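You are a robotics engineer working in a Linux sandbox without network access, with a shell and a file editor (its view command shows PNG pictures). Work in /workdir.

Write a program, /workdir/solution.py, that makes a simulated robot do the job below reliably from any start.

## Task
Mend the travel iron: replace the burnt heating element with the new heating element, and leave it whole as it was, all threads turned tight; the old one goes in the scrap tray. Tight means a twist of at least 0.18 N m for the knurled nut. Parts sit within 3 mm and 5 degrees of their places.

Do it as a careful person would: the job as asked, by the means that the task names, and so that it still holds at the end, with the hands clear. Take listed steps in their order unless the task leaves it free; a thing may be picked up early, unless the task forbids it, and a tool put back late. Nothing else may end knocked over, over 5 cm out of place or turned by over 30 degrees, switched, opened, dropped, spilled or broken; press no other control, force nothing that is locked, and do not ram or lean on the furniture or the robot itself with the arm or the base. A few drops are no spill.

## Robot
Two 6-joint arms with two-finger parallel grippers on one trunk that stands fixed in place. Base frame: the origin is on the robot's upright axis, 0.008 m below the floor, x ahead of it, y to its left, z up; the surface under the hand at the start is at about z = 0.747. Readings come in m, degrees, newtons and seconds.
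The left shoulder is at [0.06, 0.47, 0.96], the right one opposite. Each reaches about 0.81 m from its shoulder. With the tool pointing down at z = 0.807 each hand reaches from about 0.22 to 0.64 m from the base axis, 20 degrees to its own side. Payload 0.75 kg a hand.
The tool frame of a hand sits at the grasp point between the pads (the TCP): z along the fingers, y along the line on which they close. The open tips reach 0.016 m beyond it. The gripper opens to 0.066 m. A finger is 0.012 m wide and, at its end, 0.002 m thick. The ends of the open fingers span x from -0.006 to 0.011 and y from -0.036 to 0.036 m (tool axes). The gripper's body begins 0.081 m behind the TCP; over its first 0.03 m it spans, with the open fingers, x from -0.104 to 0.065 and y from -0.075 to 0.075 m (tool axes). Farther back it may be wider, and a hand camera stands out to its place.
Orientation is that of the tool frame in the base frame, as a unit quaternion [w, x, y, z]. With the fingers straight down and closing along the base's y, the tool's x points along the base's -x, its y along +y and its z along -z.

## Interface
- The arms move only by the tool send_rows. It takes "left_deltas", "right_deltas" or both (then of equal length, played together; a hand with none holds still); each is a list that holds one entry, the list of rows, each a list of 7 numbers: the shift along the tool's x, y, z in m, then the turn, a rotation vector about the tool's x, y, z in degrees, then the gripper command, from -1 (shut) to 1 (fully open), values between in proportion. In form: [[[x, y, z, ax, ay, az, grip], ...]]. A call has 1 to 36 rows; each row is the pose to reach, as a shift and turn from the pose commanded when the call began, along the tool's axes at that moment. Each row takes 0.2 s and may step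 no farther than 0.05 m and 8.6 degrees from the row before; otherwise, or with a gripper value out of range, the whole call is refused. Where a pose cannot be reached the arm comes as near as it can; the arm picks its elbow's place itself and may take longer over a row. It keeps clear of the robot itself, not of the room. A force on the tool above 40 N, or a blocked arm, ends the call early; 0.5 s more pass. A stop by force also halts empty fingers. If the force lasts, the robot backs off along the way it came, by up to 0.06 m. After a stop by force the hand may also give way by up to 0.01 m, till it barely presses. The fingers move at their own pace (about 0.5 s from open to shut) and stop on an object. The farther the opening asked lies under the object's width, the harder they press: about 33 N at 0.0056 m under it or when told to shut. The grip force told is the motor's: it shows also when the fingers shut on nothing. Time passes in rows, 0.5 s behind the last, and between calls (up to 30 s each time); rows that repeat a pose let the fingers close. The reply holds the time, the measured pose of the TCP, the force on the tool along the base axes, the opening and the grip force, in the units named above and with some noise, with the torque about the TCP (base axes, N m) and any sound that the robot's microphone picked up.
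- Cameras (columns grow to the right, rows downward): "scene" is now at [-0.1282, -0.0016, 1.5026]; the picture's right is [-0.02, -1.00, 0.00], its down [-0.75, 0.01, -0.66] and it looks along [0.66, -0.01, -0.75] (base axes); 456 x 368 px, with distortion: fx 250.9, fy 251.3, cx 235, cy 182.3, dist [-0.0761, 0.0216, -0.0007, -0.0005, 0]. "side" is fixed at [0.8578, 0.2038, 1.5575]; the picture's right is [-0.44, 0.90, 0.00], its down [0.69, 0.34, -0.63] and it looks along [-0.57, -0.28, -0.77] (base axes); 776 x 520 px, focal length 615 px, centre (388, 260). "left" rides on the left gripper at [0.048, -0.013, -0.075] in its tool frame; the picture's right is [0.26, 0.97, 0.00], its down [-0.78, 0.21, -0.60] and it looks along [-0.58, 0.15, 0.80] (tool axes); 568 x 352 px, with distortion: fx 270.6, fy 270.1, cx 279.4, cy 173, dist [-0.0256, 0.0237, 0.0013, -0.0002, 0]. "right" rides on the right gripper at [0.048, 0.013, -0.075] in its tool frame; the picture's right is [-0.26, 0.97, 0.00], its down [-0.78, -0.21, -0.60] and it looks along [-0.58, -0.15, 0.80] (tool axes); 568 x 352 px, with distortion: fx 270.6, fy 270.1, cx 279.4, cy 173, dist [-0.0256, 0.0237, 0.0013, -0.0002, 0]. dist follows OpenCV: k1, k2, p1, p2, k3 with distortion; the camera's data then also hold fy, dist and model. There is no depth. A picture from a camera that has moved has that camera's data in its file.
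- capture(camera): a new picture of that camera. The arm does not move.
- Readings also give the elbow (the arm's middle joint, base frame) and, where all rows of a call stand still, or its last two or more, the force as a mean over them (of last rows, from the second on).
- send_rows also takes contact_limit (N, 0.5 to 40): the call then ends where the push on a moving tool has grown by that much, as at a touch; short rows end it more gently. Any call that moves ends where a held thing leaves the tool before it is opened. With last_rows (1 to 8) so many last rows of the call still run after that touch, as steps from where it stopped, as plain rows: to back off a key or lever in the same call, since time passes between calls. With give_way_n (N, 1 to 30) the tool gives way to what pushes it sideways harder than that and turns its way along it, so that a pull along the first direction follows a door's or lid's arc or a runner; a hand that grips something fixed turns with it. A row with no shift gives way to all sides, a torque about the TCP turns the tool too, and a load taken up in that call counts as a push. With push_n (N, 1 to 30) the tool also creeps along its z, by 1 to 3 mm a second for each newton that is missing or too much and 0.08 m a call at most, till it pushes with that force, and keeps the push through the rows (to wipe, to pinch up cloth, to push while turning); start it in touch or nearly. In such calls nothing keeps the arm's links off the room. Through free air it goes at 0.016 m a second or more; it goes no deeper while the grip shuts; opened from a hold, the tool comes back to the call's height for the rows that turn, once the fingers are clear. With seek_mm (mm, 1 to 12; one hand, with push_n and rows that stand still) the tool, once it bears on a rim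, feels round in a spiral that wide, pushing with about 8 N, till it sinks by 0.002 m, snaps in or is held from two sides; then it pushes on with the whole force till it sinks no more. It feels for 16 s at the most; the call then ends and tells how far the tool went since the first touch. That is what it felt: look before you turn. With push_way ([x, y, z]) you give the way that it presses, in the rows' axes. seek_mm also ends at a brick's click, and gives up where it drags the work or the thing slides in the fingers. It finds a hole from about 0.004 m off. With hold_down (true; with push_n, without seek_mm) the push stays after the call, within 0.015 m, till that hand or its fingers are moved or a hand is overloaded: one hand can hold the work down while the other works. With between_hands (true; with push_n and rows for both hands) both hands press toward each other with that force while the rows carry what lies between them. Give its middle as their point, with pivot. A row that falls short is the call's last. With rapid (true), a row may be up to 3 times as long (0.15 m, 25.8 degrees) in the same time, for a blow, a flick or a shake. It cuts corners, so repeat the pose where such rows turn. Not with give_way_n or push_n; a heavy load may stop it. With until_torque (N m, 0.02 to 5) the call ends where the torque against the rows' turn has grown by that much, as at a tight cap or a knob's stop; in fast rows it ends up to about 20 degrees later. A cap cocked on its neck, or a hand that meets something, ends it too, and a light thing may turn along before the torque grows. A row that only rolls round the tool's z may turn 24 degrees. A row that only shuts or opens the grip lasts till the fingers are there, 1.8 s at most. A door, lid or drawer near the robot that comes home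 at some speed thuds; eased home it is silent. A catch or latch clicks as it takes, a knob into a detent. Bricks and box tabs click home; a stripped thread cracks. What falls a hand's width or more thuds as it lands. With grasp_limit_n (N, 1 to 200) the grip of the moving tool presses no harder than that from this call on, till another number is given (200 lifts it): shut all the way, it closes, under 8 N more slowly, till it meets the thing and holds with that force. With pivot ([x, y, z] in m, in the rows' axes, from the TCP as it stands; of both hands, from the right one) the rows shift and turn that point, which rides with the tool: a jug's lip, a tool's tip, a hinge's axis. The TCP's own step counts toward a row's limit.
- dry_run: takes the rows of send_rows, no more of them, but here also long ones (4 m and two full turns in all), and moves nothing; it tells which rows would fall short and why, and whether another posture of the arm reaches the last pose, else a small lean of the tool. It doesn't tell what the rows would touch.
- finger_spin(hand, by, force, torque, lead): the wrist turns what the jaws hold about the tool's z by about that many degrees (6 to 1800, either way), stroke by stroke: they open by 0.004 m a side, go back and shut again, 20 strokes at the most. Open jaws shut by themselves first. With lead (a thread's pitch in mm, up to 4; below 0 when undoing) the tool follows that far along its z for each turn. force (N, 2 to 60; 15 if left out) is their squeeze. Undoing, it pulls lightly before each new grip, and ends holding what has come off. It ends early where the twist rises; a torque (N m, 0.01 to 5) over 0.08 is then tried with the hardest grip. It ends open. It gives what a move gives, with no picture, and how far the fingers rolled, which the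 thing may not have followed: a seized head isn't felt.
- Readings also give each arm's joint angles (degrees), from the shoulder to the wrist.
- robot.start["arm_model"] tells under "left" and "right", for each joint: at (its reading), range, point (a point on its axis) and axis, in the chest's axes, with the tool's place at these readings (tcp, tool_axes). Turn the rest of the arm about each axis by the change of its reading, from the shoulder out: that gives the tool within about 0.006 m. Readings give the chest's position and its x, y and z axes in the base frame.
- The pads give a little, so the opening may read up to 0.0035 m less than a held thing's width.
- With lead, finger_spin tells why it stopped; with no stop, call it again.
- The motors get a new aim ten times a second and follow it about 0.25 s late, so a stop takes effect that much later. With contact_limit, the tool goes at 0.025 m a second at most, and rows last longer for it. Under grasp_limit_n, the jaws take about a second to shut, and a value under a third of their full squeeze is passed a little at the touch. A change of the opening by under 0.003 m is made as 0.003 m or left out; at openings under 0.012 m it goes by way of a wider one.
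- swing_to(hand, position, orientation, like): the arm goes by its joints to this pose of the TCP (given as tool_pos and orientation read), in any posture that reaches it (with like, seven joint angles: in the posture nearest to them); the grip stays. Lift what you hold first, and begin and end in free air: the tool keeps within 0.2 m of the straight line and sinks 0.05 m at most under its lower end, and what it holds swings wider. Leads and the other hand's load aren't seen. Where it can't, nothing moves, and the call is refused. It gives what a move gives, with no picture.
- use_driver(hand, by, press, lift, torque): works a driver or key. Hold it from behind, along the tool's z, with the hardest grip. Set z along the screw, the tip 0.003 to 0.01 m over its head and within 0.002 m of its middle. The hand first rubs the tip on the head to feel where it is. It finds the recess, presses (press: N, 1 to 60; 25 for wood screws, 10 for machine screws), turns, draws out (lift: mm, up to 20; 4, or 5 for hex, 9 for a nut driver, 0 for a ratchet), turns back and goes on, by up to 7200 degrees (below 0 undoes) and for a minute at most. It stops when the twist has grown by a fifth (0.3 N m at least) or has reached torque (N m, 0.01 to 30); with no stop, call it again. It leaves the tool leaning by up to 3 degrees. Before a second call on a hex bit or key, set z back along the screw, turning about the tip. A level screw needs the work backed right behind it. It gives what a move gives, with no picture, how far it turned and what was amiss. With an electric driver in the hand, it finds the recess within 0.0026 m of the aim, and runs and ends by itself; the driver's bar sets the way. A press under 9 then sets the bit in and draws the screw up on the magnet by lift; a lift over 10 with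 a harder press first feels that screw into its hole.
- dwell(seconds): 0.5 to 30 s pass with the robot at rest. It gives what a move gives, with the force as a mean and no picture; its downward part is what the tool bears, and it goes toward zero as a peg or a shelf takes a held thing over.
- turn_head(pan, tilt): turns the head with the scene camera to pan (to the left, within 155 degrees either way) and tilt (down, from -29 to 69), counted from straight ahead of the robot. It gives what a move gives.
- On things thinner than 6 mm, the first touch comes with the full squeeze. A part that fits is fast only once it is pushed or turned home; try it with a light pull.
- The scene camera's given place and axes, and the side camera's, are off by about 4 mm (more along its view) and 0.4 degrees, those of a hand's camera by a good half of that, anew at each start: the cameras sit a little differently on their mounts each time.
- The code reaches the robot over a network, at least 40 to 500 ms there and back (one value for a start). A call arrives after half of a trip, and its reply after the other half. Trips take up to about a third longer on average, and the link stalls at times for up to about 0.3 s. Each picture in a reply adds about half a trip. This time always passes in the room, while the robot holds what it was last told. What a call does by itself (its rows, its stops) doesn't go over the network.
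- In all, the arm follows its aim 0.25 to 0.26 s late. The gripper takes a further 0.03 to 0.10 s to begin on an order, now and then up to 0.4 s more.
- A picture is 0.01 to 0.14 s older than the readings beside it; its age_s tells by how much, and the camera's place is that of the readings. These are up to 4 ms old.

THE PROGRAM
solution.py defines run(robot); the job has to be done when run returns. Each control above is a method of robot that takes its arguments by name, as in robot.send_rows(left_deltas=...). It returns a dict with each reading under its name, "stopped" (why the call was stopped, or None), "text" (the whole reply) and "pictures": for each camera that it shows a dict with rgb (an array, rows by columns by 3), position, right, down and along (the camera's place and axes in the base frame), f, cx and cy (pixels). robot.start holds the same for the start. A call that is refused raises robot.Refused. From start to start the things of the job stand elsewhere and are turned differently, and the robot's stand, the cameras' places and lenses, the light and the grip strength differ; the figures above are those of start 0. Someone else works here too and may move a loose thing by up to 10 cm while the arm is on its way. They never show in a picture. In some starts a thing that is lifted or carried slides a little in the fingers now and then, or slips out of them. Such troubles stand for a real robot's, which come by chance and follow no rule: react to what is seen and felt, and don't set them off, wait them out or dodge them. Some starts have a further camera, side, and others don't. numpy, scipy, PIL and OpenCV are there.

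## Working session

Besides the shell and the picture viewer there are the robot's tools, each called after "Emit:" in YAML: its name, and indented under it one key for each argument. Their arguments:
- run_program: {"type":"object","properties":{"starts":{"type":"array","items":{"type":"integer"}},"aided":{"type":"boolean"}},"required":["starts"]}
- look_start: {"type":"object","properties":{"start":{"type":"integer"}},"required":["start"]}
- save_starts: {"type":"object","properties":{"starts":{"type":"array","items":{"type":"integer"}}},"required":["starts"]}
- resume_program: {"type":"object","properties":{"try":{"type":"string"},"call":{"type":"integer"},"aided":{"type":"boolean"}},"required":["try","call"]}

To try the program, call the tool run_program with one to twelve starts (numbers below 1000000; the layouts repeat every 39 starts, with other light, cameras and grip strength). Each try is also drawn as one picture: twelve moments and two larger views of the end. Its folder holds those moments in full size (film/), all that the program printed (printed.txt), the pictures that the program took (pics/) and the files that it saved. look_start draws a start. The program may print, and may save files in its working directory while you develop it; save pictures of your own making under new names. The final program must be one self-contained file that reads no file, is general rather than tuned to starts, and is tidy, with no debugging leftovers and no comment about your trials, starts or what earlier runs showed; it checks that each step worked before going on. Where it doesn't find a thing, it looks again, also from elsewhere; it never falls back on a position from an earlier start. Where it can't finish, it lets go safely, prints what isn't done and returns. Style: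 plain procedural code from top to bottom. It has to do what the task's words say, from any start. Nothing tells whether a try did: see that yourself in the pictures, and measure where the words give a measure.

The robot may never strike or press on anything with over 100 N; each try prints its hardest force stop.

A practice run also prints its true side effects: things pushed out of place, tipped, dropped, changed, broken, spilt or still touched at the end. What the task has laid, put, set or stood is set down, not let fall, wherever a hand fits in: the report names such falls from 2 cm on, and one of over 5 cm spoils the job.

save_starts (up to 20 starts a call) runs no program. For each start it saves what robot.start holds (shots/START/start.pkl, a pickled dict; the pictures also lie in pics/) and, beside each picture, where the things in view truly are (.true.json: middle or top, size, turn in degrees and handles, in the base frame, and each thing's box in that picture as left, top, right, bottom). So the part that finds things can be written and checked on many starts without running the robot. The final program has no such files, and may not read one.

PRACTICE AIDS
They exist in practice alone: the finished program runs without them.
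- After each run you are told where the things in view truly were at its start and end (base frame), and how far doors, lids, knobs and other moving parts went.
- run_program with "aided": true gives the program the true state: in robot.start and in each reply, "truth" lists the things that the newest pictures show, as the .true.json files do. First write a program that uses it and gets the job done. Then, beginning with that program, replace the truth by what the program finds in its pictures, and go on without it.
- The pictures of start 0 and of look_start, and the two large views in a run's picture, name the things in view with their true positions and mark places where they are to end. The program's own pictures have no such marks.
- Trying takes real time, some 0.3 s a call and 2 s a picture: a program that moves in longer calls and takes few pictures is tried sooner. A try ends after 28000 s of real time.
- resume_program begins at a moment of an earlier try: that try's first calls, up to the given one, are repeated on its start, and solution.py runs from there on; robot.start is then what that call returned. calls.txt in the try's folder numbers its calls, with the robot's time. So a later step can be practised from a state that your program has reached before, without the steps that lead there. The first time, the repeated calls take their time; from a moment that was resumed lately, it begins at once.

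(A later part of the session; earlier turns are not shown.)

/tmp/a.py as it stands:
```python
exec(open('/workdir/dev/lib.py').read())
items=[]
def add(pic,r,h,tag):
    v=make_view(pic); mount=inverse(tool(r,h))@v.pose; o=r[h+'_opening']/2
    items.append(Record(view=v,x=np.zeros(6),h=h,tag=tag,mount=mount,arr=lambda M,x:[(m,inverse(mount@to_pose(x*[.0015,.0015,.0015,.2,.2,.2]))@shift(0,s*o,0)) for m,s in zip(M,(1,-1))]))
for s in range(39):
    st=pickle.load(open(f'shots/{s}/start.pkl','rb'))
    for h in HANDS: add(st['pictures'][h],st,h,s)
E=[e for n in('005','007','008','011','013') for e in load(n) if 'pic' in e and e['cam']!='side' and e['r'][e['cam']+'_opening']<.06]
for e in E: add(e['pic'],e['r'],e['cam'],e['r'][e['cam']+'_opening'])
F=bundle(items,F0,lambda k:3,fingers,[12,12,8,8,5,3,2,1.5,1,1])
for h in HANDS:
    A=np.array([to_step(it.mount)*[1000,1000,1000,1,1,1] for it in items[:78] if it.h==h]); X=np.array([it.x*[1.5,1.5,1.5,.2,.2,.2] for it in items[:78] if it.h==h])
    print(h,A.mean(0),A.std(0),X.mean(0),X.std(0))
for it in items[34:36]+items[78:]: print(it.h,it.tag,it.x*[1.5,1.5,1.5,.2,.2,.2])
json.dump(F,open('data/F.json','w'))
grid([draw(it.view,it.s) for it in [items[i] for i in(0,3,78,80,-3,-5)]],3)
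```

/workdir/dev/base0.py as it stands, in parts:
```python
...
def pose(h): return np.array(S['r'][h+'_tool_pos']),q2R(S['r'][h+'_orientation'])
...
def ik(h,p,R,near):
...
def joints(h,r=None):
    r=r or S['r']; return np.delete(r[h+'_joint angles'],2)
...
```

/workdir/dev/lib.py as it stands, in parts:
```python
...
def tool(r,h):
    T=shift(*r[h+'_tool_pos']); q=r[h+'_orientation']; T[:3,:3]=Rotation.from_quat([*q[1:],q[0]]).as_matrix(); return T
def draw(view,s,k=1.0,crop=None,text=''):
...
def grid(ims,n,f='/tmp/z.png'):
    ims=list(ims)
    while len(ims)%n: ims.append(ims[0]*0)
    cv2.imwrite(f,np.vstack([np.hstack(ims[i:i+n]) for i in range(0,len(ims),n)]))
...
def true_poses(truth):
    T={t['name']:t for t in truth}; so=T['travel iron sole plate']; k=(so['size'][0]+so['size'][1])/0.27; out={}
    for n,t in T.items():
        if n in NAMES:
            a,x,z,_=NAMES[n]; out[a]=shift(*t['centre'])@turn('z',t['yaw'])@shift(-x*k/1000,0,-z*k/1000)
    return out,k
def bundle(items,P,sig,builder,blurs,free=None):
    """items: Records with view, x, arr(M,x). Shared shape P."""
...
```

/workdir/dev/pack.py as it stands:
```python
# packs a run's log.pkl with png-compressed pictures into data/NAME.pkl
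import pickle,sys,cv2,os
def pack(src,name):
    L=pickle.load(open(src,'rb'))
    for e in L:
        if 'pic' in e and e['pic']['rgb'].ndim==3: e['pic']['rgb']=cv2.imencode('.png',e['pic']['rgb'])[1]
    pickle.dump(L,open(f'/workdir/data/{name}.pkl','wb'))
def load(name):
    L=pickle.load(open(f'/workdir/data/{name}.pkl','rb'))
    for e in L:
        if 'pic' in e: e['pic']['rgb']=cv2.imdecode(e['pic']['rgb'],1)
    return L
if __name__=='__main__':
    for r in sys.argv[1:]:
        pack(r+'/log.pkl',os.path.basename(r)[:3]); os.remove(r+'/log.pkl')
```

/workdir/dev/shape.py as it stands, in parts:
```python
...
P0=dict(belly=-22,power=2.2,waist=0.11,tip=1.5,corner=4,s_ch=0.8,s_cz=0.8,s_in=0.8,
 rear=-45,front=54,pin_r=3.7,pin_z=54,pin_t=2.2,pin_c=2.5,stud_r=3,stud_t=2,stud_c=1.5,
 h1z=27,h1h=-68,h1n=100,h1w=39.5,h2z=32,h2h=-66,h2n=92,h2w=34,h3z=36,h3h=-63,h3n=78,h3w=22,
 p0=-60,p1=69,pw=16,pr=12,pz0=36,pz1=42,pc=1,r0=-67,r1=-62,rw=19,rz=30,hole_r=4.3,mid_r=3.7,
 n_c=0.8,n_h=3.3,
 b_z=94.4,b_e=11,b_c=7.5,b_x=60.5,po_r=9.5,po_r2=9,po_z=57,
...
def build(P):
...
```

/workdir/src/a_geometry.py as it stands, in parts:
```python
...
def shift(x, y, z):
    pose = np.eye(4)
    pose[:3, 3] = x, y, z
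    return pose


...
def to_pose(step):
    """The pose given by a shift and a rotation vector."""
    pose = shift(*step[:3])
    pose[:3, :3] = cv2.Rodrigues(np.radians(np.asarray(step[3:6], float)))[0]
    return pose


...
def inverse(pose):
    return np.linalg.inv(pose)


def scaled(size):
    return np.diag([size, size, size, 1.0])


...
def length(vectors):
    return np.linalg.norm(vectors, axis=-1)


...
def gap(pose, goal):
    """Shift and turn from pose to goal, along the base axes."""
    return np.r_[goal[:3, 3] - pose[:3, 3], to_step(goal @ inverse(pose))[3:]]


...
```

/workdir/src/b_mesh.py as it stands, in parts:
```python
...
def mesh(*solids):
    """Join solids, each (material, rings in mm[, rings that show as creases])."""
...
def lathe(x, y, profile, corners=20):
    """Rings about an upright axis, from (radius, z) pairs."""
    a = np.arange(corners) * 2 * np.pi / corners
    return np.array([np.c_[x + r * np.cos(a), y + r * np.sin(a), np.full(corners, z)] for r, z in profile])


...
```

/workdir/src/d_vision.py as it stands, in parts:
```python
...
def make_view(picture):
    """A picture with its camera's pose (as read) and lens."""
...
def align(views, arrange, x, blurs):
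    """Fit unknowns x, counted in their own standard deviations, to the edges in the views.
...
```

View /tmp/z.png

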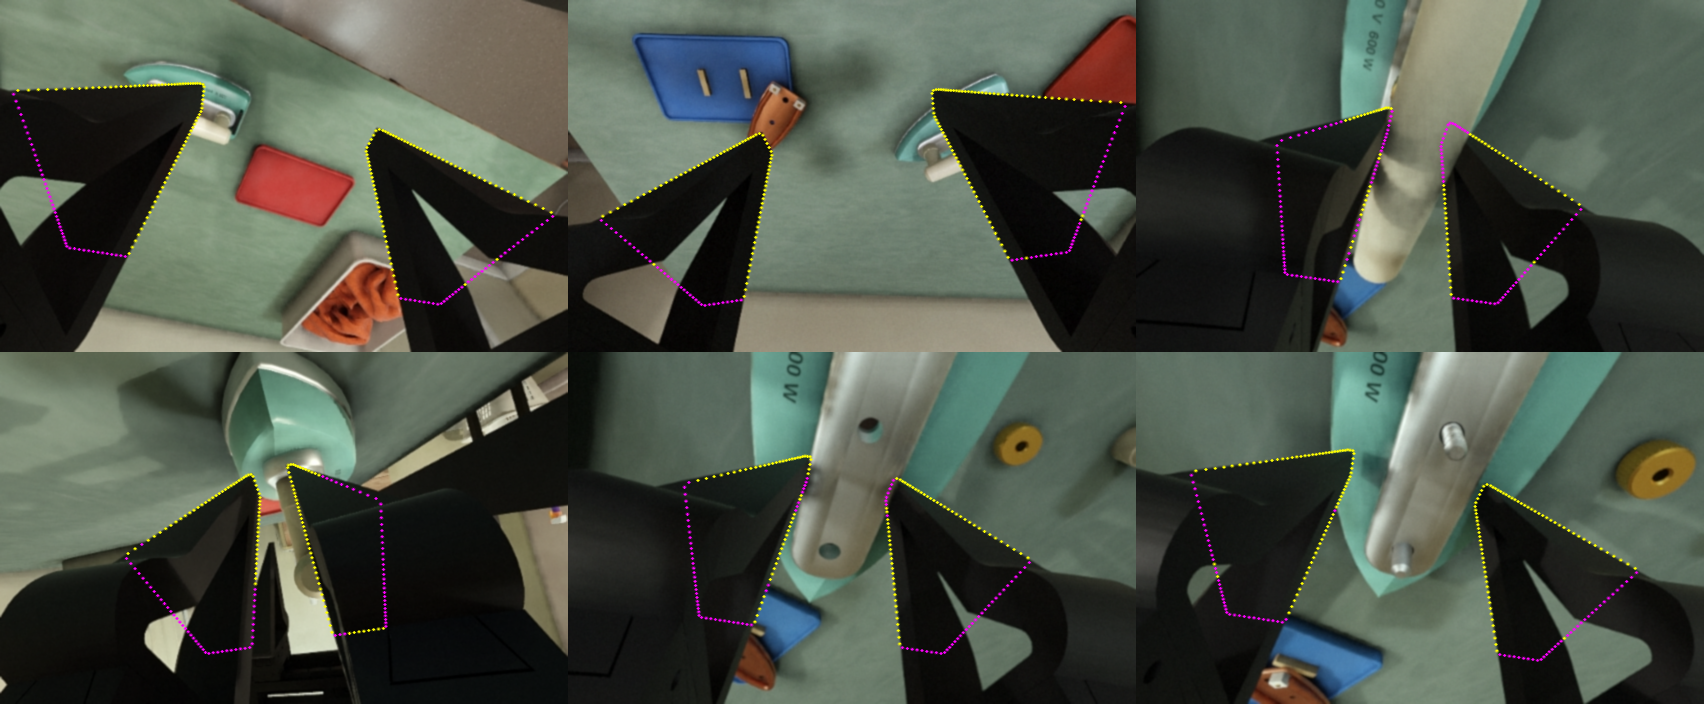

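```bash
cd /workdir; sed -i 's/mount=inverse(tool(r,h))@v.pose; o=/mount=inverse(tool(r,h))@v.pose; mount[:3,3]=.048,(.013 if h=="right" else -.013),-.075; o=/' /tmp/a.py; sed -i 's/^for it in items\[34:36\].*/pickle.dump({(it.tag,it.h):it.mount@to_pose(it.x*[.0015,.0015,.0025,.2,.2,.2]) for it in items[:78]},open("data\/mounts.pkl","wb"))/; s/\[.0015,.0015,.0015,.2,.2,.2\]/[.0015,.0015,.0025,.2,.2,.2]/; s/1.5,1.5,1.5/1.5,1.5,2.5/g; s/<.06\]/<.06 and e["r"][e["cam"]+"_finger_force"]<3]/' /tmp/a.py; python3 /tmp/a.py
cat >> dev/shape.py <<'E'
def blinds():
    F=json.load(open('/workdir/data/F.json')); p=Record(**F); out=[]
    for s in(1,-1):
        rings=np.array([[(p.g1,p.gy,-35),(p.g1,p.gy+14,-35),(p.g0,p.gy2+14,-35),(p.g0,p.gy2,-35)],[(p.f1,p.fy,p.fz),(p.f1,p.fy+2,p.fz),(p.f0,p.fy+2,p.fz),(p.f0,p.fy,p.fz)]])
        rings[0]+=(rings[0]-rings[1])*.6
        hub=lathe(-44,0,[(20,9),(20,45)],12)[...,[1,2,0]]
        out.append(mesh(("black",(rings*[1,s,1])[:,::s]),("black",(hub*[1,s,1])[:,::s])))
    return out
E
cat > dev/fit1.py <<'E'
exec(open('/workdir/dev/lib.py').read())
MT=pickle.load(open('data/mounts.pkl','rb')); B=blinds()
P=dict(P0)
if os.path.exists('data/P.json'): P.update(json.load(open('data/P.json')))
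else: P.update(rear=-43,front=52,p1=66)
M=build(P)
E=[e for n in('006','008','011','013') for e in load(n) if 'pic' in e and e['cam']!='side']
items=[]
def add(e,start):
    h=e['cam']; v=make_view(e['pic']); TP,k=true_poses(e['truth']); o=e['r'][h+'_opening']/2; mount=MT[start,h]
    main={'new':'new','hood held':'hood','burnt held':'burnt','nut held':'nut'}.get(e['tag'],'sole')
    names=[n for n,T in TP.items() if length(T[:3,3]-TP[main][:3,3])<.01]
    if main=='sole' and 'hood' in names and 'burnt' in names: names.remove('burnt')
    cam=tool(e['r'],h)@mount
    if start==17 and h=='left': cam=cam@to_pose([-.006,0.001,0,1,2.5,-3])
    C=inverse(cam)@TP[main]; fb=[(m,inverse(mount)@shift(0,s*o,0)) for m,s in zip(B,(1,-1))]
    def arr(M,x):
        T=C@shift(0,0,.03)@to_pose(x[:6]*[.005,.005,.005,3,3,3])@shift(0,0,-.03)@scaled(k); D=to_pose([x[6]*.0004,x[7]*.0004,0,0,0,x[8]*.4])
        return [(M[n],T@D if n in('hood','burnt') else T@shift(0,0,x[9]*.0005) if n=='nut' else T) for n in names]+fb
    x,I,f=align([v],lambda x:[arr(M,x)],np.zeros(10),[8,5,3,2])
    items.append(Record(view=v,x=x,arr=arr,skip=len(names),tag=e['tag']))
for i,e in enumerate(E):
    if e['tag'].startswith('joint') and i%12: continue
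    add(e,17)
sig=lambda k:0.3 if 'power' in k else .04 if 'waist' in k else 6 if 'belly' in k else 3 if k[0]=='h' and k[1] in '123' else 1.5
P=bundle(items,P,sig,build,[3,3,2,2,1.5,1.5,1,1,.8])
json.dump(P,open('data/P.json','w'))
print([(i,round(np.average(it.s.support,weights=it.s.weight+1e-9),2).item()) for i,it in enumerate(items)])
def zoom(it):
    p=it.s.pixel[it.s.weight>0]; a,b=p.min(0),p.max(0); return draw(it.view,it.s,1,(*(a+b)/2,max(b[0]-a[0],(b[1]-a[1])*1.6)*1.08),it.tag)
grid([zoom(items[i]) for i in map(int,sys.argv[1:])],3)
E
time python3 dev/fit1.py 1 4 8 10 18 41 43 -7 -10
```

```text
support 0.5883140780279911
f0=-2.33(0.21) f1=7.63(0.20) g0=-20.36(0.21) g1=20.55(0.19) gy=4.99(0.08) gy2=5.18(0.06) fy=0.57(0.06) fz=19.03(0.15)
left [ 48.    -13.    -75.    -31.149 -23.96   72.446] [0.    0.    0.    0.079 0.073 0.054] [-0.101 -0.09   0.904  0.037  0.043 -0.278] [1.333 1.341 2.422 0.165 0.092 0.125]
right [ 48.     13.    -75.    -25.651 -33.357 100.845] [0.    0.    0.    0.093 0.078 0.067] [-0.016 -0.458  1.411  0.06  -0.033  0.212] [1.418 1.247 2.858 0.152 0.067 0.154]
support 0.6307609768017954
belly=-32.07(0.50) power=2.74(0.02) waist=0.13(0.00) tip=2.93(0.11) corner=6.27(0.13) s_ch=1.07(0.10) s_cz=1.58(0.08) s_in=0.20(0.04) rear=-43.42(0.05) front=52.49(0.06) pin_r=4.09(0.02) pin_z=55.80(0.10) pin_t=2.26(0.03) pin_c=1.76(0.12) stud_r=3.05(0.03) stud_t=2.09(0.05) stud_c=1.49(0.25) h1z=28.15(0.17) h1h=-70.55(0.12) h1n=102.51(0.22) h1w=41.51(0.07) h2z=30.44(0.31) h2h=-68.39(0.59) h2n=93.03(1.45) h2w=40.29(0.21) h3z=35.94(0.65) h3h=-63.33(2.57) h3n=77.55(2.59) h3w=22.19(2.89) p0=-60.62(0.12) p1=69.60(0.15) pw=15.94(0.03) pr=14.03(0.21) pz0=39.52(0.10) pz1=41.51(0.13) pc=0.75(0.16) r0=-67.15(0.09) r1=-62.55(0.11) rw=19.78(0.09) rz=30.00(1.50) hole_r=4.73(0.06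) mid_r=4.14(0.07) n_c=1.02(0.10) n_h=4.20(0.07) b_z=94.24(0.10) b_e=11.14(0.10) b_c=7.61(0.21) b_x=60.23(0.29) po_r=10.38(0.05) po_r2=11.56(0.08) po_z=59.93(1.23) e0=-57.80(0.08) ew=29.51(0.04) e_belly=-27.87(1.19) e_power=2.55(0.05) e_waist=0.09(0.01) e_tip=3.46(0.18) e_corner=2.64(0.26) e_t=3.67(0.11) t_n=72.43(0.17) t_w=24.17(0.04) t_z=7.46(0.08) t_r=4.09(0.01) t_belly=-21.26(0.93) t_power=2.38(0.04) t_waist=0.06(0.00) t_tip=4.93(0.10) k0=-57.27(0.08) k1=-46.56(0.07) ky0=12.73(0.04) ky1=25.50(0.06) kz=12.44(0.10) e_hole=4.56(0.04) e_mid=3.83(0.07) dot=2.13(0.04)
[(0, 0.6), (1, 0.58), (2, 0.43), (3, 0.59), (4, 0.61), (5, 0.55), (6, 0.37), (7, 0.64), (8, 0.69), (9, 0.61), (10, 0.61), (11, 0.63), (12, 0.64), (13, 0.62), (14, 0.76), (15, 0.57), (16, 0.66), (17, 0.63), (18, 0.64), (19, 0.65), (20, 0.65), (21, 0.7), (22, 0.64), (23, 0.63), (24, 0.62), (25, 0.69), (26, 0.71), (27, 0.72), (28, 0.62), (29, 0.56), (30, 0.54), (31, 0.56), (32, 0.63), (33, 0.58), (34, 0.61), (35, 0.57), (36, 0.6), (37, 0.6), (38, 0.58), (39, 0.53), (40, 0.72), (41, 0.57), (42, 0.6), (43, 0.49), (44, 0.79), (45, 0.75), (46, 0.7), (47, 0.56), (48, 0.63), (49, 0.65), (50, 0.72), (51, 0.72), (52, 0.74), (53, 0.72), (54, 0.67), (55, 0.63), (56, 0.63), (57, 0.66), (58, 0.72), (59, 0.67), (60, 0.59), (61, 0.63), (62, 0.68), (63, 0.65), (64, 0.7)]
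real	0m22.955s
user	0m25.047s
sys	0m0.292s
```

View /tmp/z.png

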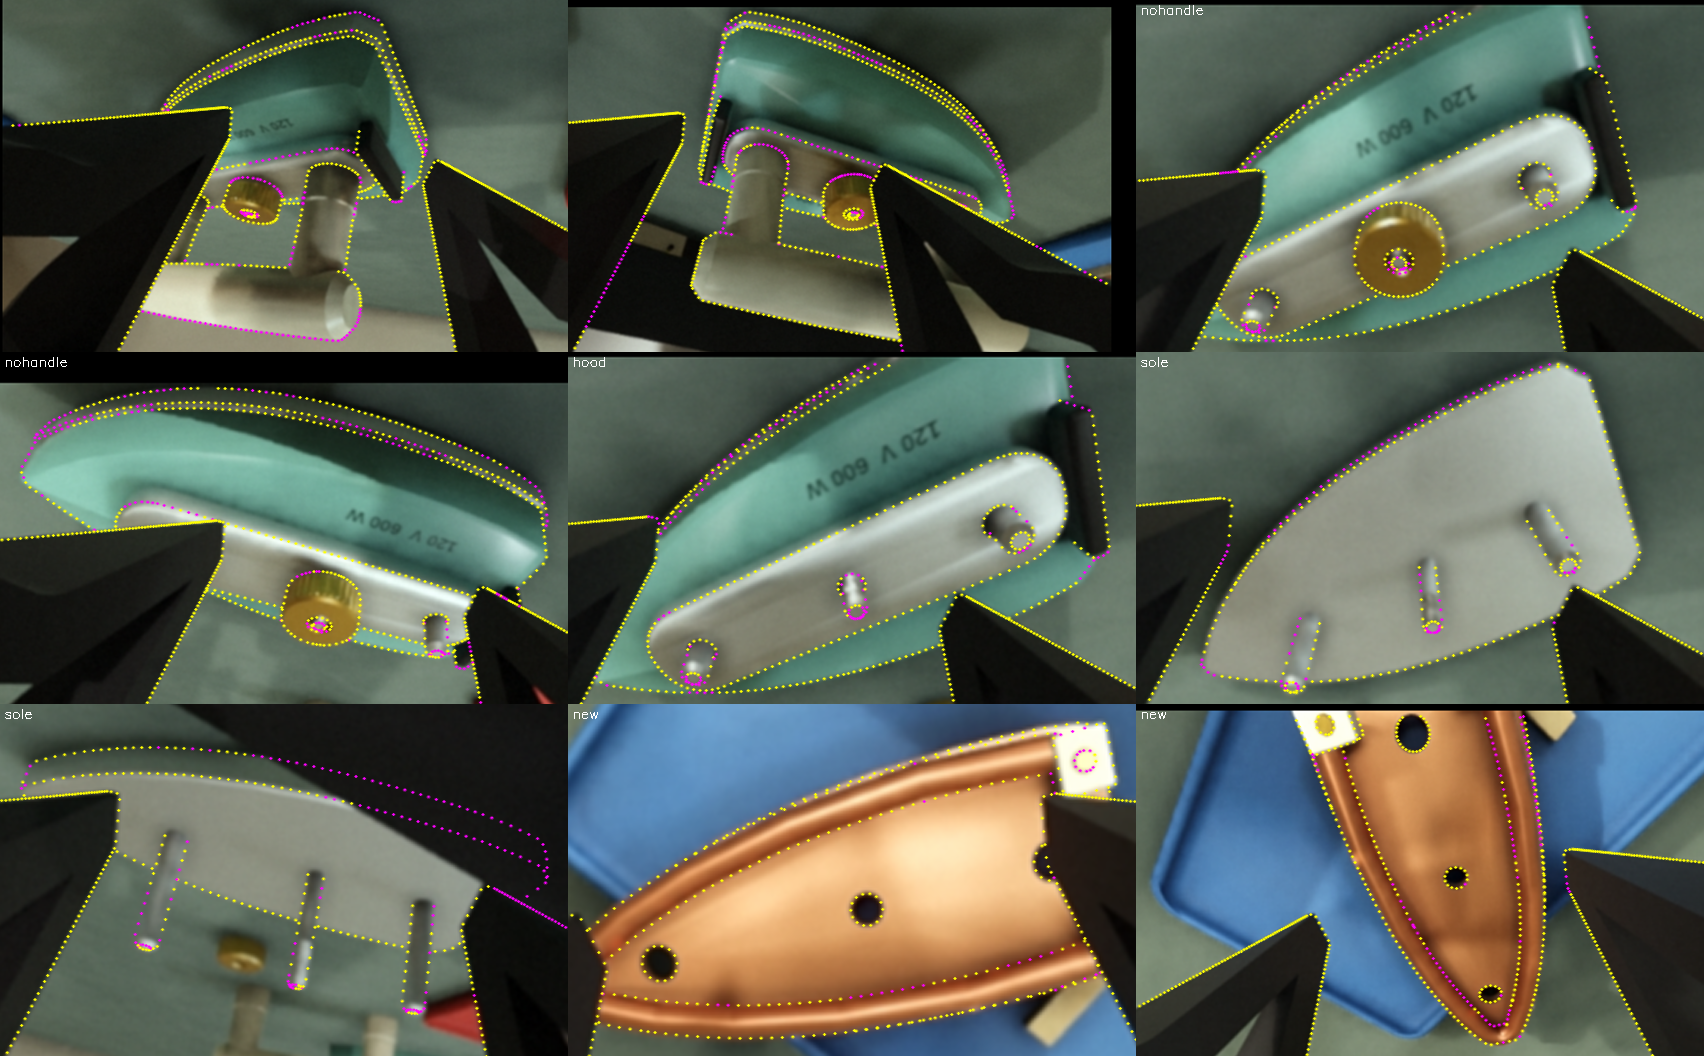

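```bash
cd /workdir; python3 dev/fit1.py 1 | head -2 >/dev/null;  python3 dev/fit1.py 1 | head -2; cat > /tmp/a.py <<'E'
exec(open('/workdir/dev/lib.py').read())
import base0
MT=pickle.load(open('data/mounts.pkl','rb')); B=blinds(); M=build(json.load(open('data/P.json')))
E=[e for e in load('013') if 'pic' in e and e['tag'][:4] in('sole','join')]
D=[]
for e in E:
    h='left'; v=make_view(e['pic']); TP,k=true_poses(e['truth']); o=e['r'][h+'_opening']/2; mount=MT[17,h]
    given=to_pose([.04694,-.01181,-.07585,-31.149,-23.96,72.446]); T=v.pose@inverse(given)
    fb=[(m,inverse(mount)@shift(0,s*o,0)) for m,s in zip(B,(1,-1))]
    cam=lambda x:T@mount@to_pose([-.006,0.001,0,1,2.5,-3])@to_pose(x*[.01,.01,.01,3,3,3])
    x,I,f=align([v],lambda x:[[(M['sole'],inverse(cam(x))@TP['sole']@scaled(k))]+fb],np.zeros(6),[8,5,3,2,1.2,.8,.8])
    TT=cam(x)@inverse(mount); q=base0.ik(h,T[:3,3],T[:3,:3],base0.joints(h,e['r'])); qt=base0.ik(h,TT[:3,3],TT[:3,:3],q)
    print(e['tag'],q.round(1),(gap(T,TT)*[1000,1000,1000,1,1,1]).round(2),(qt-q).round(2))
E
python3 /tmp/a.py
```

```text
support 0.6308574270346441
belly=-32.04(0.51) power=2.73(0.02) waist=0.13(0.00) tip=3.24(0.11) corner=6.31(0.12) s_ch=2.83(0.57) s_cz=1.54(0.07) s_in=0.16(0.04) rear=-43.42(0.04) front=52.48(0.06) pin_r=4.10(0.02) pin_z=55.86(0.09) pin_t=2.26(0.03) pin_c=1.79(0.12) stud_r=3.05(0.03) stud_t=2.04(0.05) stud_c=1.47(0.22) h1z=28.06(0.16) h1h=-70.55(0.11) h1n=102.52(0.22) h1w=41.59(0.07) h2z=29.98(0.31) h2h=-69.73(0.84) h2n=96.13(1.76) h2w=40.57(0.22) h3z=32.81(1.70) h3h=-63.46(2.89) h3n=77.20(3.00) h3w=22.20(2.99) p0=-60.65(0.12) p1=69.78(0.15) pw=15.98(0.03) pr=14.23(0.21) pz0=40.09(0.10) pz1=41.65(0.13) pc=0.89(0.16) r0=-67.16(0.09) r1=-62.56(0.11) rw=19.74(0.09) rz=30.00(1.50) hole_r=4.72(0.06) mid_r=4.14(0.07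) n_c=1.01(0.10) n_h=4.20(0.07) b_z=94.13(0.10) b_e=11.13(0.10) b_c=7.77(0.22) b_x=60.35(0.30) po_r=10.31(0.06) po_r2=11.66(0.07) po_z=65.59(1.19) e0=-57.81(0.08) ew=29.52(0.04) e_belly=-28.45(1.17) e_power=2.57(0.05) e_waist=0.09(0.01) e_tip=3.45(0.18) e_corner=2.64(0.26) e_t=3.62(0.11) t_n=72.21(0.17) t_w=24.15(0.04) t_z=7.39(0.08) t_r=4.09(0.01) t_belly=-21.35(0.96) t_power=2.40(0.04) t_waist=0.06(0.00) t_tip=5.01(0.10) k0=-57.29(0.08) k1=-46.55(0.07) ky0=12.73(0.04) ky1=25.51(0.05) kz=12.37(0.10) e_hole=4.56(0.04) e_mid=3.84(0.07) dot=2.12(0.04)
sole [ 59.4  30.6  82.2  -2.1  77.5 -12.3] [-2.35 -2.53  3.64 -1.49 -0.36  2.79] [ 0.02 -1.04  0.85  0.93 -1.21  2.52]
sole [61.7 26.  92.5  0.2 63.5 34.3] [-2.67 -2.85  4.03 -1.26  0.18  3.25] [ 0.1  -0.78  0.43  0.95 -0.71  2.89]
sole [63.1 29.9 84.1 -0.1 66.8 81.1] [-2.96 -3.88  4.19 -0.91  0.35  3.15] [ 0.21 -0.37 -0.23  0.82 -0.07  3.03]
sole [ 83.4  37.9  86.7 -36.9  68.5 119. ] [-6.99 -1.06  2.84 -2.58  1.23  2.06] [ 0.22 -1.18  0.73  1.74 -0.99  2.15]
sole [48.5 37.6 72.5 22.8 81.9 61.2] [-0.24 -3.05  5.83 -0.15  0.31  2.97] [-0.07 -0.71  0.21  0.91 -0.48  2.67]
sole [ 60.8  52.2  51.3  -4.4 101.7 -11.1] [-2.14 -3.68  3.26 -0.9  -0.76  2.39] [ 0.09 -0.59  0.18  0.86 -0.58  2.56]
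sole [ 55.1  29.2  91.   -0.2  61.7 -61.7] [-0.85 -2.91  4.17 -1.55  0.12  3.09] [-0.16 -0.79  0.45  1.2  -0.88  2.32]
sole [  53.2   30.5   82.9   -0.1   67.4 -108.7] [-0.12 -1.75  4.72 -2.08  0.19  3.39] [-0.45 -1.12  0.97  1.54 -1.42  2.31]
sole [ 52.3  18.7 125.3  47.2  13.7 -63.8] [ 1.64  1.64  3.93 -1.18  1.    3.6 ] [-0.22 -0.84  0.73  2.14 -0.72  1.52]
sole [ 58.8  18.3 127.3  -8.8   4.5   9.3] [ 0.03 -0.65  4.01 -2.05  1.18  2.98] [-0.12 -0.68  0.59  2.94 -1.05  0.6 ]
joint0 [ 61.4  43.2  67.7  -3.9  89.6 -10.8] [-2.61 -3.71  3.08 -1.09 -0.67  2.64] [ 0.12 -0.7   0.39  0.88 -0.81  2.67]
joint0 [ 62.5  43.2  67.6  -3.9  89.5 -10.8] [-2.81 -3.5   2.95 -1.08 -0.65  2.65] [ 0.13 -0.71  0.45  0.87 -0.83  2.69]
joint0 [ 61.6  43.2  67.7  -3.8  89.5 -11. ] [-2.59 -3.7   3.06 -1.1  -0.64  2.62] [ 0.12 -0.7   0.38  0.89 -0.81  2.62]
joint0 [ 60.5  43.3  67.4  -3.9  89.8 -10.9] [-2.4  -3.71  3.06 -1.06 -0.65  2.62] [ 0.1  -0.67  0.34  0.89 -0.76  2.61]
joint0 [ 59.8  43.3  67.4  -3.9  89.8 -10.8] [-2.29 -3.5   2.94 -1.1  -0.66  2.6 ] [ 0.08 -0.73  0.46  0.9  -0.87  2.57]
joint0 [ 58.6  43.4  67.3  -3.9  89.9 -10.8] [-2.02 -3.29  3.16 -1.13 -0.68  2.59] [ 0.03 -0.8   0.54  0.91 -0.91  2.51]
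joint0 [ 59.4  43.3  67.4  -3.9  89.9 -10.7] [-2.31 -3.63  2.83 -1.12 -0.7   2.6 ] [ 0.09 -0.73  0.48  0.89 -0.92  2.59]
joint0 [ 60.4  43.4  67.3  -3.9  89.9 -10.7] [-2.46 -3.43  3.02 -1.12 -0.66  2.63] [ 0.08 -0.77  0.51  0.91 -0.89  2.61]
joint1 [ 60.4  44.1  67.4  -3.9  89.8 -10.7] [-2.29 -3.8   2.94 -1.05 -0.66  2.64] [ 0.08 -0.64  0.3   0.92 -0.74  2.61]
joint1 [ 60.4  45.1  67.3  -3.9  89.8 -10.7] [-2.36 -3.65  2.79 -1.01 -0.67  2.6 ] [ 0.08 -0.65  0.35  0.91 -0.75  2.57]
joint1 [ 60.4  45.1  67.   -3.9  90.  -10.9] [-2.42 -3.79  2.92 -1.01 -0.67  2.61] [ 0.1  -0.64  0.31  0.92 -0.73  2.59]
joint1 [ 60.4  44.7  67.2  -3.8  89.8 -10.9] [-2.35 -3.62  2.98 -1.08 -0.68  2.62] [ 0.08 -0.72  0.43  0.92 -0.84  2.58]
joint1 [ 60.4  44.   67.1  -3.7  89.8 -10.9] [-2.38 -3.58  3.18 -1.06 -0.65  2.65] [ 0.08 -0.72  0.4   0.92 -0.78  2.61]
joint1 [ 60.5  42.8  67.1  -3.7  89.9 -10.8] [-2.17 -3.45  3.17 -1.09 -0.59  2.66] [ 0.05 -0.69  0.36  0.92 -0.76  2.59]
joint1 [ 60.4  42.8  67.6  -3.8  89.6 -10.8] [-2.4  -3.49  3.18 -1.16 -0.63  2.59] [ 0.08 -0.78  0.51  0.91 -0.9   2.56]
joint1 [ 60.4  43.3  67.3  -3.8  89.7 -10.8] [-2.46 -3.68  3.05 -1.11 -0.6   2.61] [ 0.09 -0.7   0.38  0.93 -0.8   2.58]
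joint2 [ 60.4  43.3  67.9  -3.8  89.7 -10.8] [-2.46 -3.58  3.14 -1.11 -0.68  2.62] [ 0.1  -0.75  0.46  0.9  -0.85  2.6 ]
joint2 [ 60.4  43.4  68.6  -3.8  89.8 -10.7] [-2.45 -3.56  2.93 -1.07 -0.67  2.62] [ 0.08 -0.72  0.43  0.93 -0.82  2.59]
joint2 [ 60.5  43.5  68.5  -3.8  90.1 -10.7] [-2.36 -3.29  3.01 -1.1  -0.71  2.62] [ 0.06 -0.79  0.54  0.92 -0.9   2.57]
joint2 [ 60.5  43.6  67.   -3.8  90.1 -10.9] [-2.3  -3.58  2.99 -1.08 -0.65  2.62] [ 0.08 -0.69  0.39  0.9  -0.81  2.59]
joint2 [ 60.5  43.7  66.1  -3.8  90.1 -10.9] [-2.53 -3.59  3.31 -1.03 -0.63  2.61] [ 0.12 -0.7   0.36  0.87 -0.72  2.63]
joint2 [ 60.5  43.6  65.   -3.8  90.2 -10.9] [-2.08 -3.61  3.35 -1.02 -0.52  2.66] [ 0.06 -0.59  0.18  0.9  -0.59  2.6 ]
joint2 [ 60.5  43.7  65.6  -3.8  90.  -10.8] [-2.47 -3.56  3.51 -0.99 -0.54  2.65] [ 0.09 -0.64  0.24  0.9  -0.58  2.63]
joint2 [ 60.5  43.6  67.3  -3.8  89.6 -10.8] [-2.23 -3.78  3.2  -1.02 -0.66  2.61] [ 0.1  -0.63  0.24  0.85 -0.68  2.61]
joint3 [ 60.5  43.6  67.2  -2.4  89.8 -10.9] [-2.34 -3.53  2.89 -1.04 -0.61  2.64] [ 0.07 -0.7   0.45  0.92 -0.86  2.58]
joint3 [ 60.5  43.6  67.2  -1.   89.8 -10.9] [-2.29 -3.67  3.09 -0.98 -0.66  2.64] [ 0.1  -0.71  0.43  0.86 -0.87  2.61]
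joint3 [ 60.5  43.7  67.2  -2.2  90.  -11. ] [-2.41 -3.49  3.05 -1.01 -0.64  2.63] [ 0.09 -0.73  0.46  0.89 -0.84  2.6 ]
joint3 [ 60.4  43.7  67.1  -3.7  90.  -11. ] [-2.62 -3.46  3.01 -1.1  -0.7   2.59] [ 0.12 -0.79  0.55  0.87 -0.92  2.61]
joint3 [ 60.5  43.6  67.2  -5.3  90.  -11. ] [-2.32 -3.42  2.97 -1.13 -0.64  2.58] [ 0.07 -0.7   0.4   0.92 -0.78  2.55]
joint3 [ 60.5  43.7  67.2  -6.8  89.8 -10.9] [-2.48 -3.41  3.03 -1.23 -0.67  2.56] [ 0.08 -0.76  0.48  0.93 -0.84  2.57]
joint3 [ 60.4  43.6  67.3  -5.4  89.7 -10.9] [-2.48 -3.58  3.17 -1.18 -0.63  2.6 ] [ 0.08 -0.74  0.42  0.95 -0.8   2.57]
joint3 [ 60.5  43.6  67.5  -3.9  89.7 -10.9] [-2.33 -3.57  2.84 -1.07 -0.64  2.63] [ 0.08 -0.67  0.39  0.91 -0.81  2.59]
joint4 [ 60.5  43.6  67.4  -3.9  91.1 -10.9] [-2.49 -3.48  2.69 -1.09 -0.74  2.64] [ 0.09 -0.75  0.52  0.91 -0.93  2.64]
joint4 [ 60.5  43.7  67.4  -3.9  92.3 -11. ] [-2.35 -3.27  2.73 -1.09 -0.76  2.59] [ 0.06 -0.79  0.57  0.91 -0.96  2.59]
joint4 [ 60.5  43.7  67.   -3.9  91.7 -10.9] [-2.26 -3.24  2.91 -1.1  -0.71  2.6 ] [ 0.05 -0.78  0.54  0.92 -0.92  2.57]
joint4 [ 60.5  43.7  66.9  -3.8  90.2 -11. ] [-2.33 -3.37  3.   -1.11 -0.63  2.62] [ 0.06 -0.75  0.49  0.92 -0.87  2.57]
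joint4 [ 60.5  43.7  66.9  -3.8  88.7 -11. ] [-2.47 -3.57  3.07 -0.99 -0.56  2.65] [ 0.1  -0.62  0.29  0.88 -0.65  2.62]
joint4 [ 60.5  43.7  66.9  -3.8  87.  -11. ] [-2.66 -3.46  3.31 -1.04 -0.45  2.67] [ 0.1  -0.67  0.36  0.92 -0.66  2.6 ]
joint4 [ 60.5  43.6  67.3  -3.9  87.9 -11. ] [-2.24 -3.66  3.23 -0.96 -0.49  2.69] [ 0.07 -0.55  0.13  0.91 -0.5   2.6 ]
joint4 [ 60.5  43.6  67.3  -4.   89.3 -11.1] [-2.46 -3.59  2.93 -1.06 -0.62  2.64] [ 0.09 -0.68  0.39  0.9  -0.78  2.62]
joint5 [60.5 43.6 67.4 -4.  89.7 -9.5] [-2.31 -3.78  3.   -1.07 -0.62  2.62] [ 0.08 -0.63  0.28  0.92 -0.73  2.58]
joint5 [60.5 43.7 67.2 -4.  89.8 -8. ] [-2.51 -3.32  3.27 -1.12 -0.66  2.62] [ 0.08 -0.81  0.55  0.91 -0.88  2.59]
joint5 [60.5 43.6 67.4 -3.9 89.8 -9.4] [-2.26 -3.68  2.95 -1.09 -0.67  2.59] [ 0.09 -0.68  0.37  0.88 -0.82  2.57]
joint5 [ 60.5  43.6  67.3  -3.9  89.7 -10.6] [-2.48 -3.6   2.91 -1.08 -0.66  2.61] [ 0.1  -0.7   0.42  0.89 -0.83  2.6 ]
joint5 [ 60.5  43.6  67.3  -3.9  89.6 -12. ] [-2.37 -3.59  3.06 -1.05 -0.66  2.59] [ 0.1  -0.69  0.38  0.86 -0.78  2.59]
joint5 [ 60.5  43.6  67.2  -3.9  89.7 -13.4] [-2.38 -3.53  3.03 -1.11 -0.63  2.6 ] [ 0.08 -0.72  0.44  0.91 -0.84  2.56]
joint5 [ 60.5  43.6  67.3  -3.8  89.7 -12.6] [-2.33 -3.42  2.93 -1.1  -0.64  2.59] [ 0.07 -0.73  0.48  0.9  -0.87  2.55]
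joint5 [ 60.5  43.6  67.3  -3.8  89.7 -11.3] [-2.42 -3.62  2.9  -1.07 -0.68  2.61] [ 0.1  -0.7   0.42  0.87 -0.84  2.61]
```

```bash
cd /workdir && ls -la . dev src data runs | head -120
```

```text
.:
total 48
drwxr-xr-x  9 agent agent 4096 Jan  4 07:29 .
drwxr-xr-x 22 root  root  4096 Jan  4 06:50 ..
drwxr-xr-x  2 agent agent 4096 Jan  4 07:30 data
drwxr-xr-x  2 agent agent 4096 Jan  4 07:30 dev
drwxr-xr-x  2 agent agent 4096 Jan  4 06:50 pics
drwxr-xr-x 12 agent agent 4096 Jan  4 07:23 runs
drwxr-xr-x 61 agent agent 4096 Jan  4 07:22 shots
-rw-r--r--  1 agent agent 6641 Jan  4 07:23 solution.py
drwxr-xr-x  2 agent agent 4096 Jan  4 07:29 src
drwxr-xr-x  3 agent agent 4096 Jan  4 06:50 start0

data:
total 32380
drwxr-xr-x 2 agent agent     4096 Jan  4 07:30 .
drwxr-xr-x 9 agent agent     4096 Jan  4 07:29 ..
-rw-r--r-- 1 agent agent  2075667 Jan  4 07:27 005.pkl
-rw-r--r-- 1 agent agent  1785731 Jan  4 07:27 006.pkl
-rw-r--r-- 1 agent agent  2859425 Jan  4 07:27 007.pkl
-rw-r--r-- 1 agent agent  2058245 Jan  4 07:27 008.pkl
-rw-r--r-- 1 agent agent  5891699 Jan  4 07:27 011.pkl
-rw-r--r-- 1 agent agent 18442647 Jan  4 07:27 013.pkl
-rw-r--r-- 1 agent agent      209 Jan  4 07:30 F.json
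-rw-r--r-- 1 agent agent     2062 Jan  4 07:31 P.json
-rw-r--r-- 1 agent agent    13081 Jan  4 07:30 mounts.pkl

dev:
total 40
drwxr-xr-x 2 agent agent 4096 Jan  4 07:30 .
drwxr-xr-x 9 agent agent 4096 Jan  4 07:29 ..
-rw-r--r-- 1 agent agent 4825 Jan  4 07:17 base0.py
-rw-r--r-- 1 agent agent 1964 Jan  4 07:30 fit1.py
-rw-r--r-- 1 agent agent 3604 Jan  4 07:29 lib.py
-rw-r--r-- 1 agent agent  614 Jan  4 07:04 mont.py
-rw-r--r-- 1 agent agent  634 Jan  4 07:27 pack.py
-rw-r--r-- 1 agent agent 4271 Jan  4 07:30 shape.py

runs:
total 48
drwxr-xr-x 12 agent agent 4096 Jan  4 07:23 .
drwxr-xr-x  9 agent agent 4096 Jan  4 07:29 ..
drwxr-xr-x  4 agent agent 4096 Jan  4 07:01 003_start0
drwxr-xr-x  4 agent agent 4096 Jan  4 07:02 004_start17
drwxr-xr-x  4 agent agent 4096 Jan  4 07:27 005_start17
drwxr-xr-x  4 agent agent 4096 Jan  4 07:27 006_start17
drwxr-xr-x  4 agent agent 4096 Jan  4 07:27 007_start17
drwxr-xr-x  4 agent agent 4096 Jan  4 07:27 008_start17
drwxr-xr-x  4 agent agent 4096 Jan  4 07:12 009_start17
drwxr-xr-x  4 agent agent 4096 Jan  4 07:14 010_start17
drwxr-xr-x  4 agent agent 4096 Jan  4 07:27 011_start17
drwxr-xr-x  4 agent agent 4096 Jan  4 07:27 013_start17

src:
total 28
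drwxr-xr-x 2 agent agent 4096 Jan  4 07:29 .
drwxr-xr-x 9 agent agent 4096 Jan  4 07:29 ..
-rw-r--r-- 1 agent agent 2386 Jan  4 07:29 a_geometry.py
-rw-r--r-- 1 agent agent 3313 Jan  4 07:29 b_mesh.py
-rw-r--r-- 1 agent agent 8298 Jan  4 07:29 d_vision.py
```

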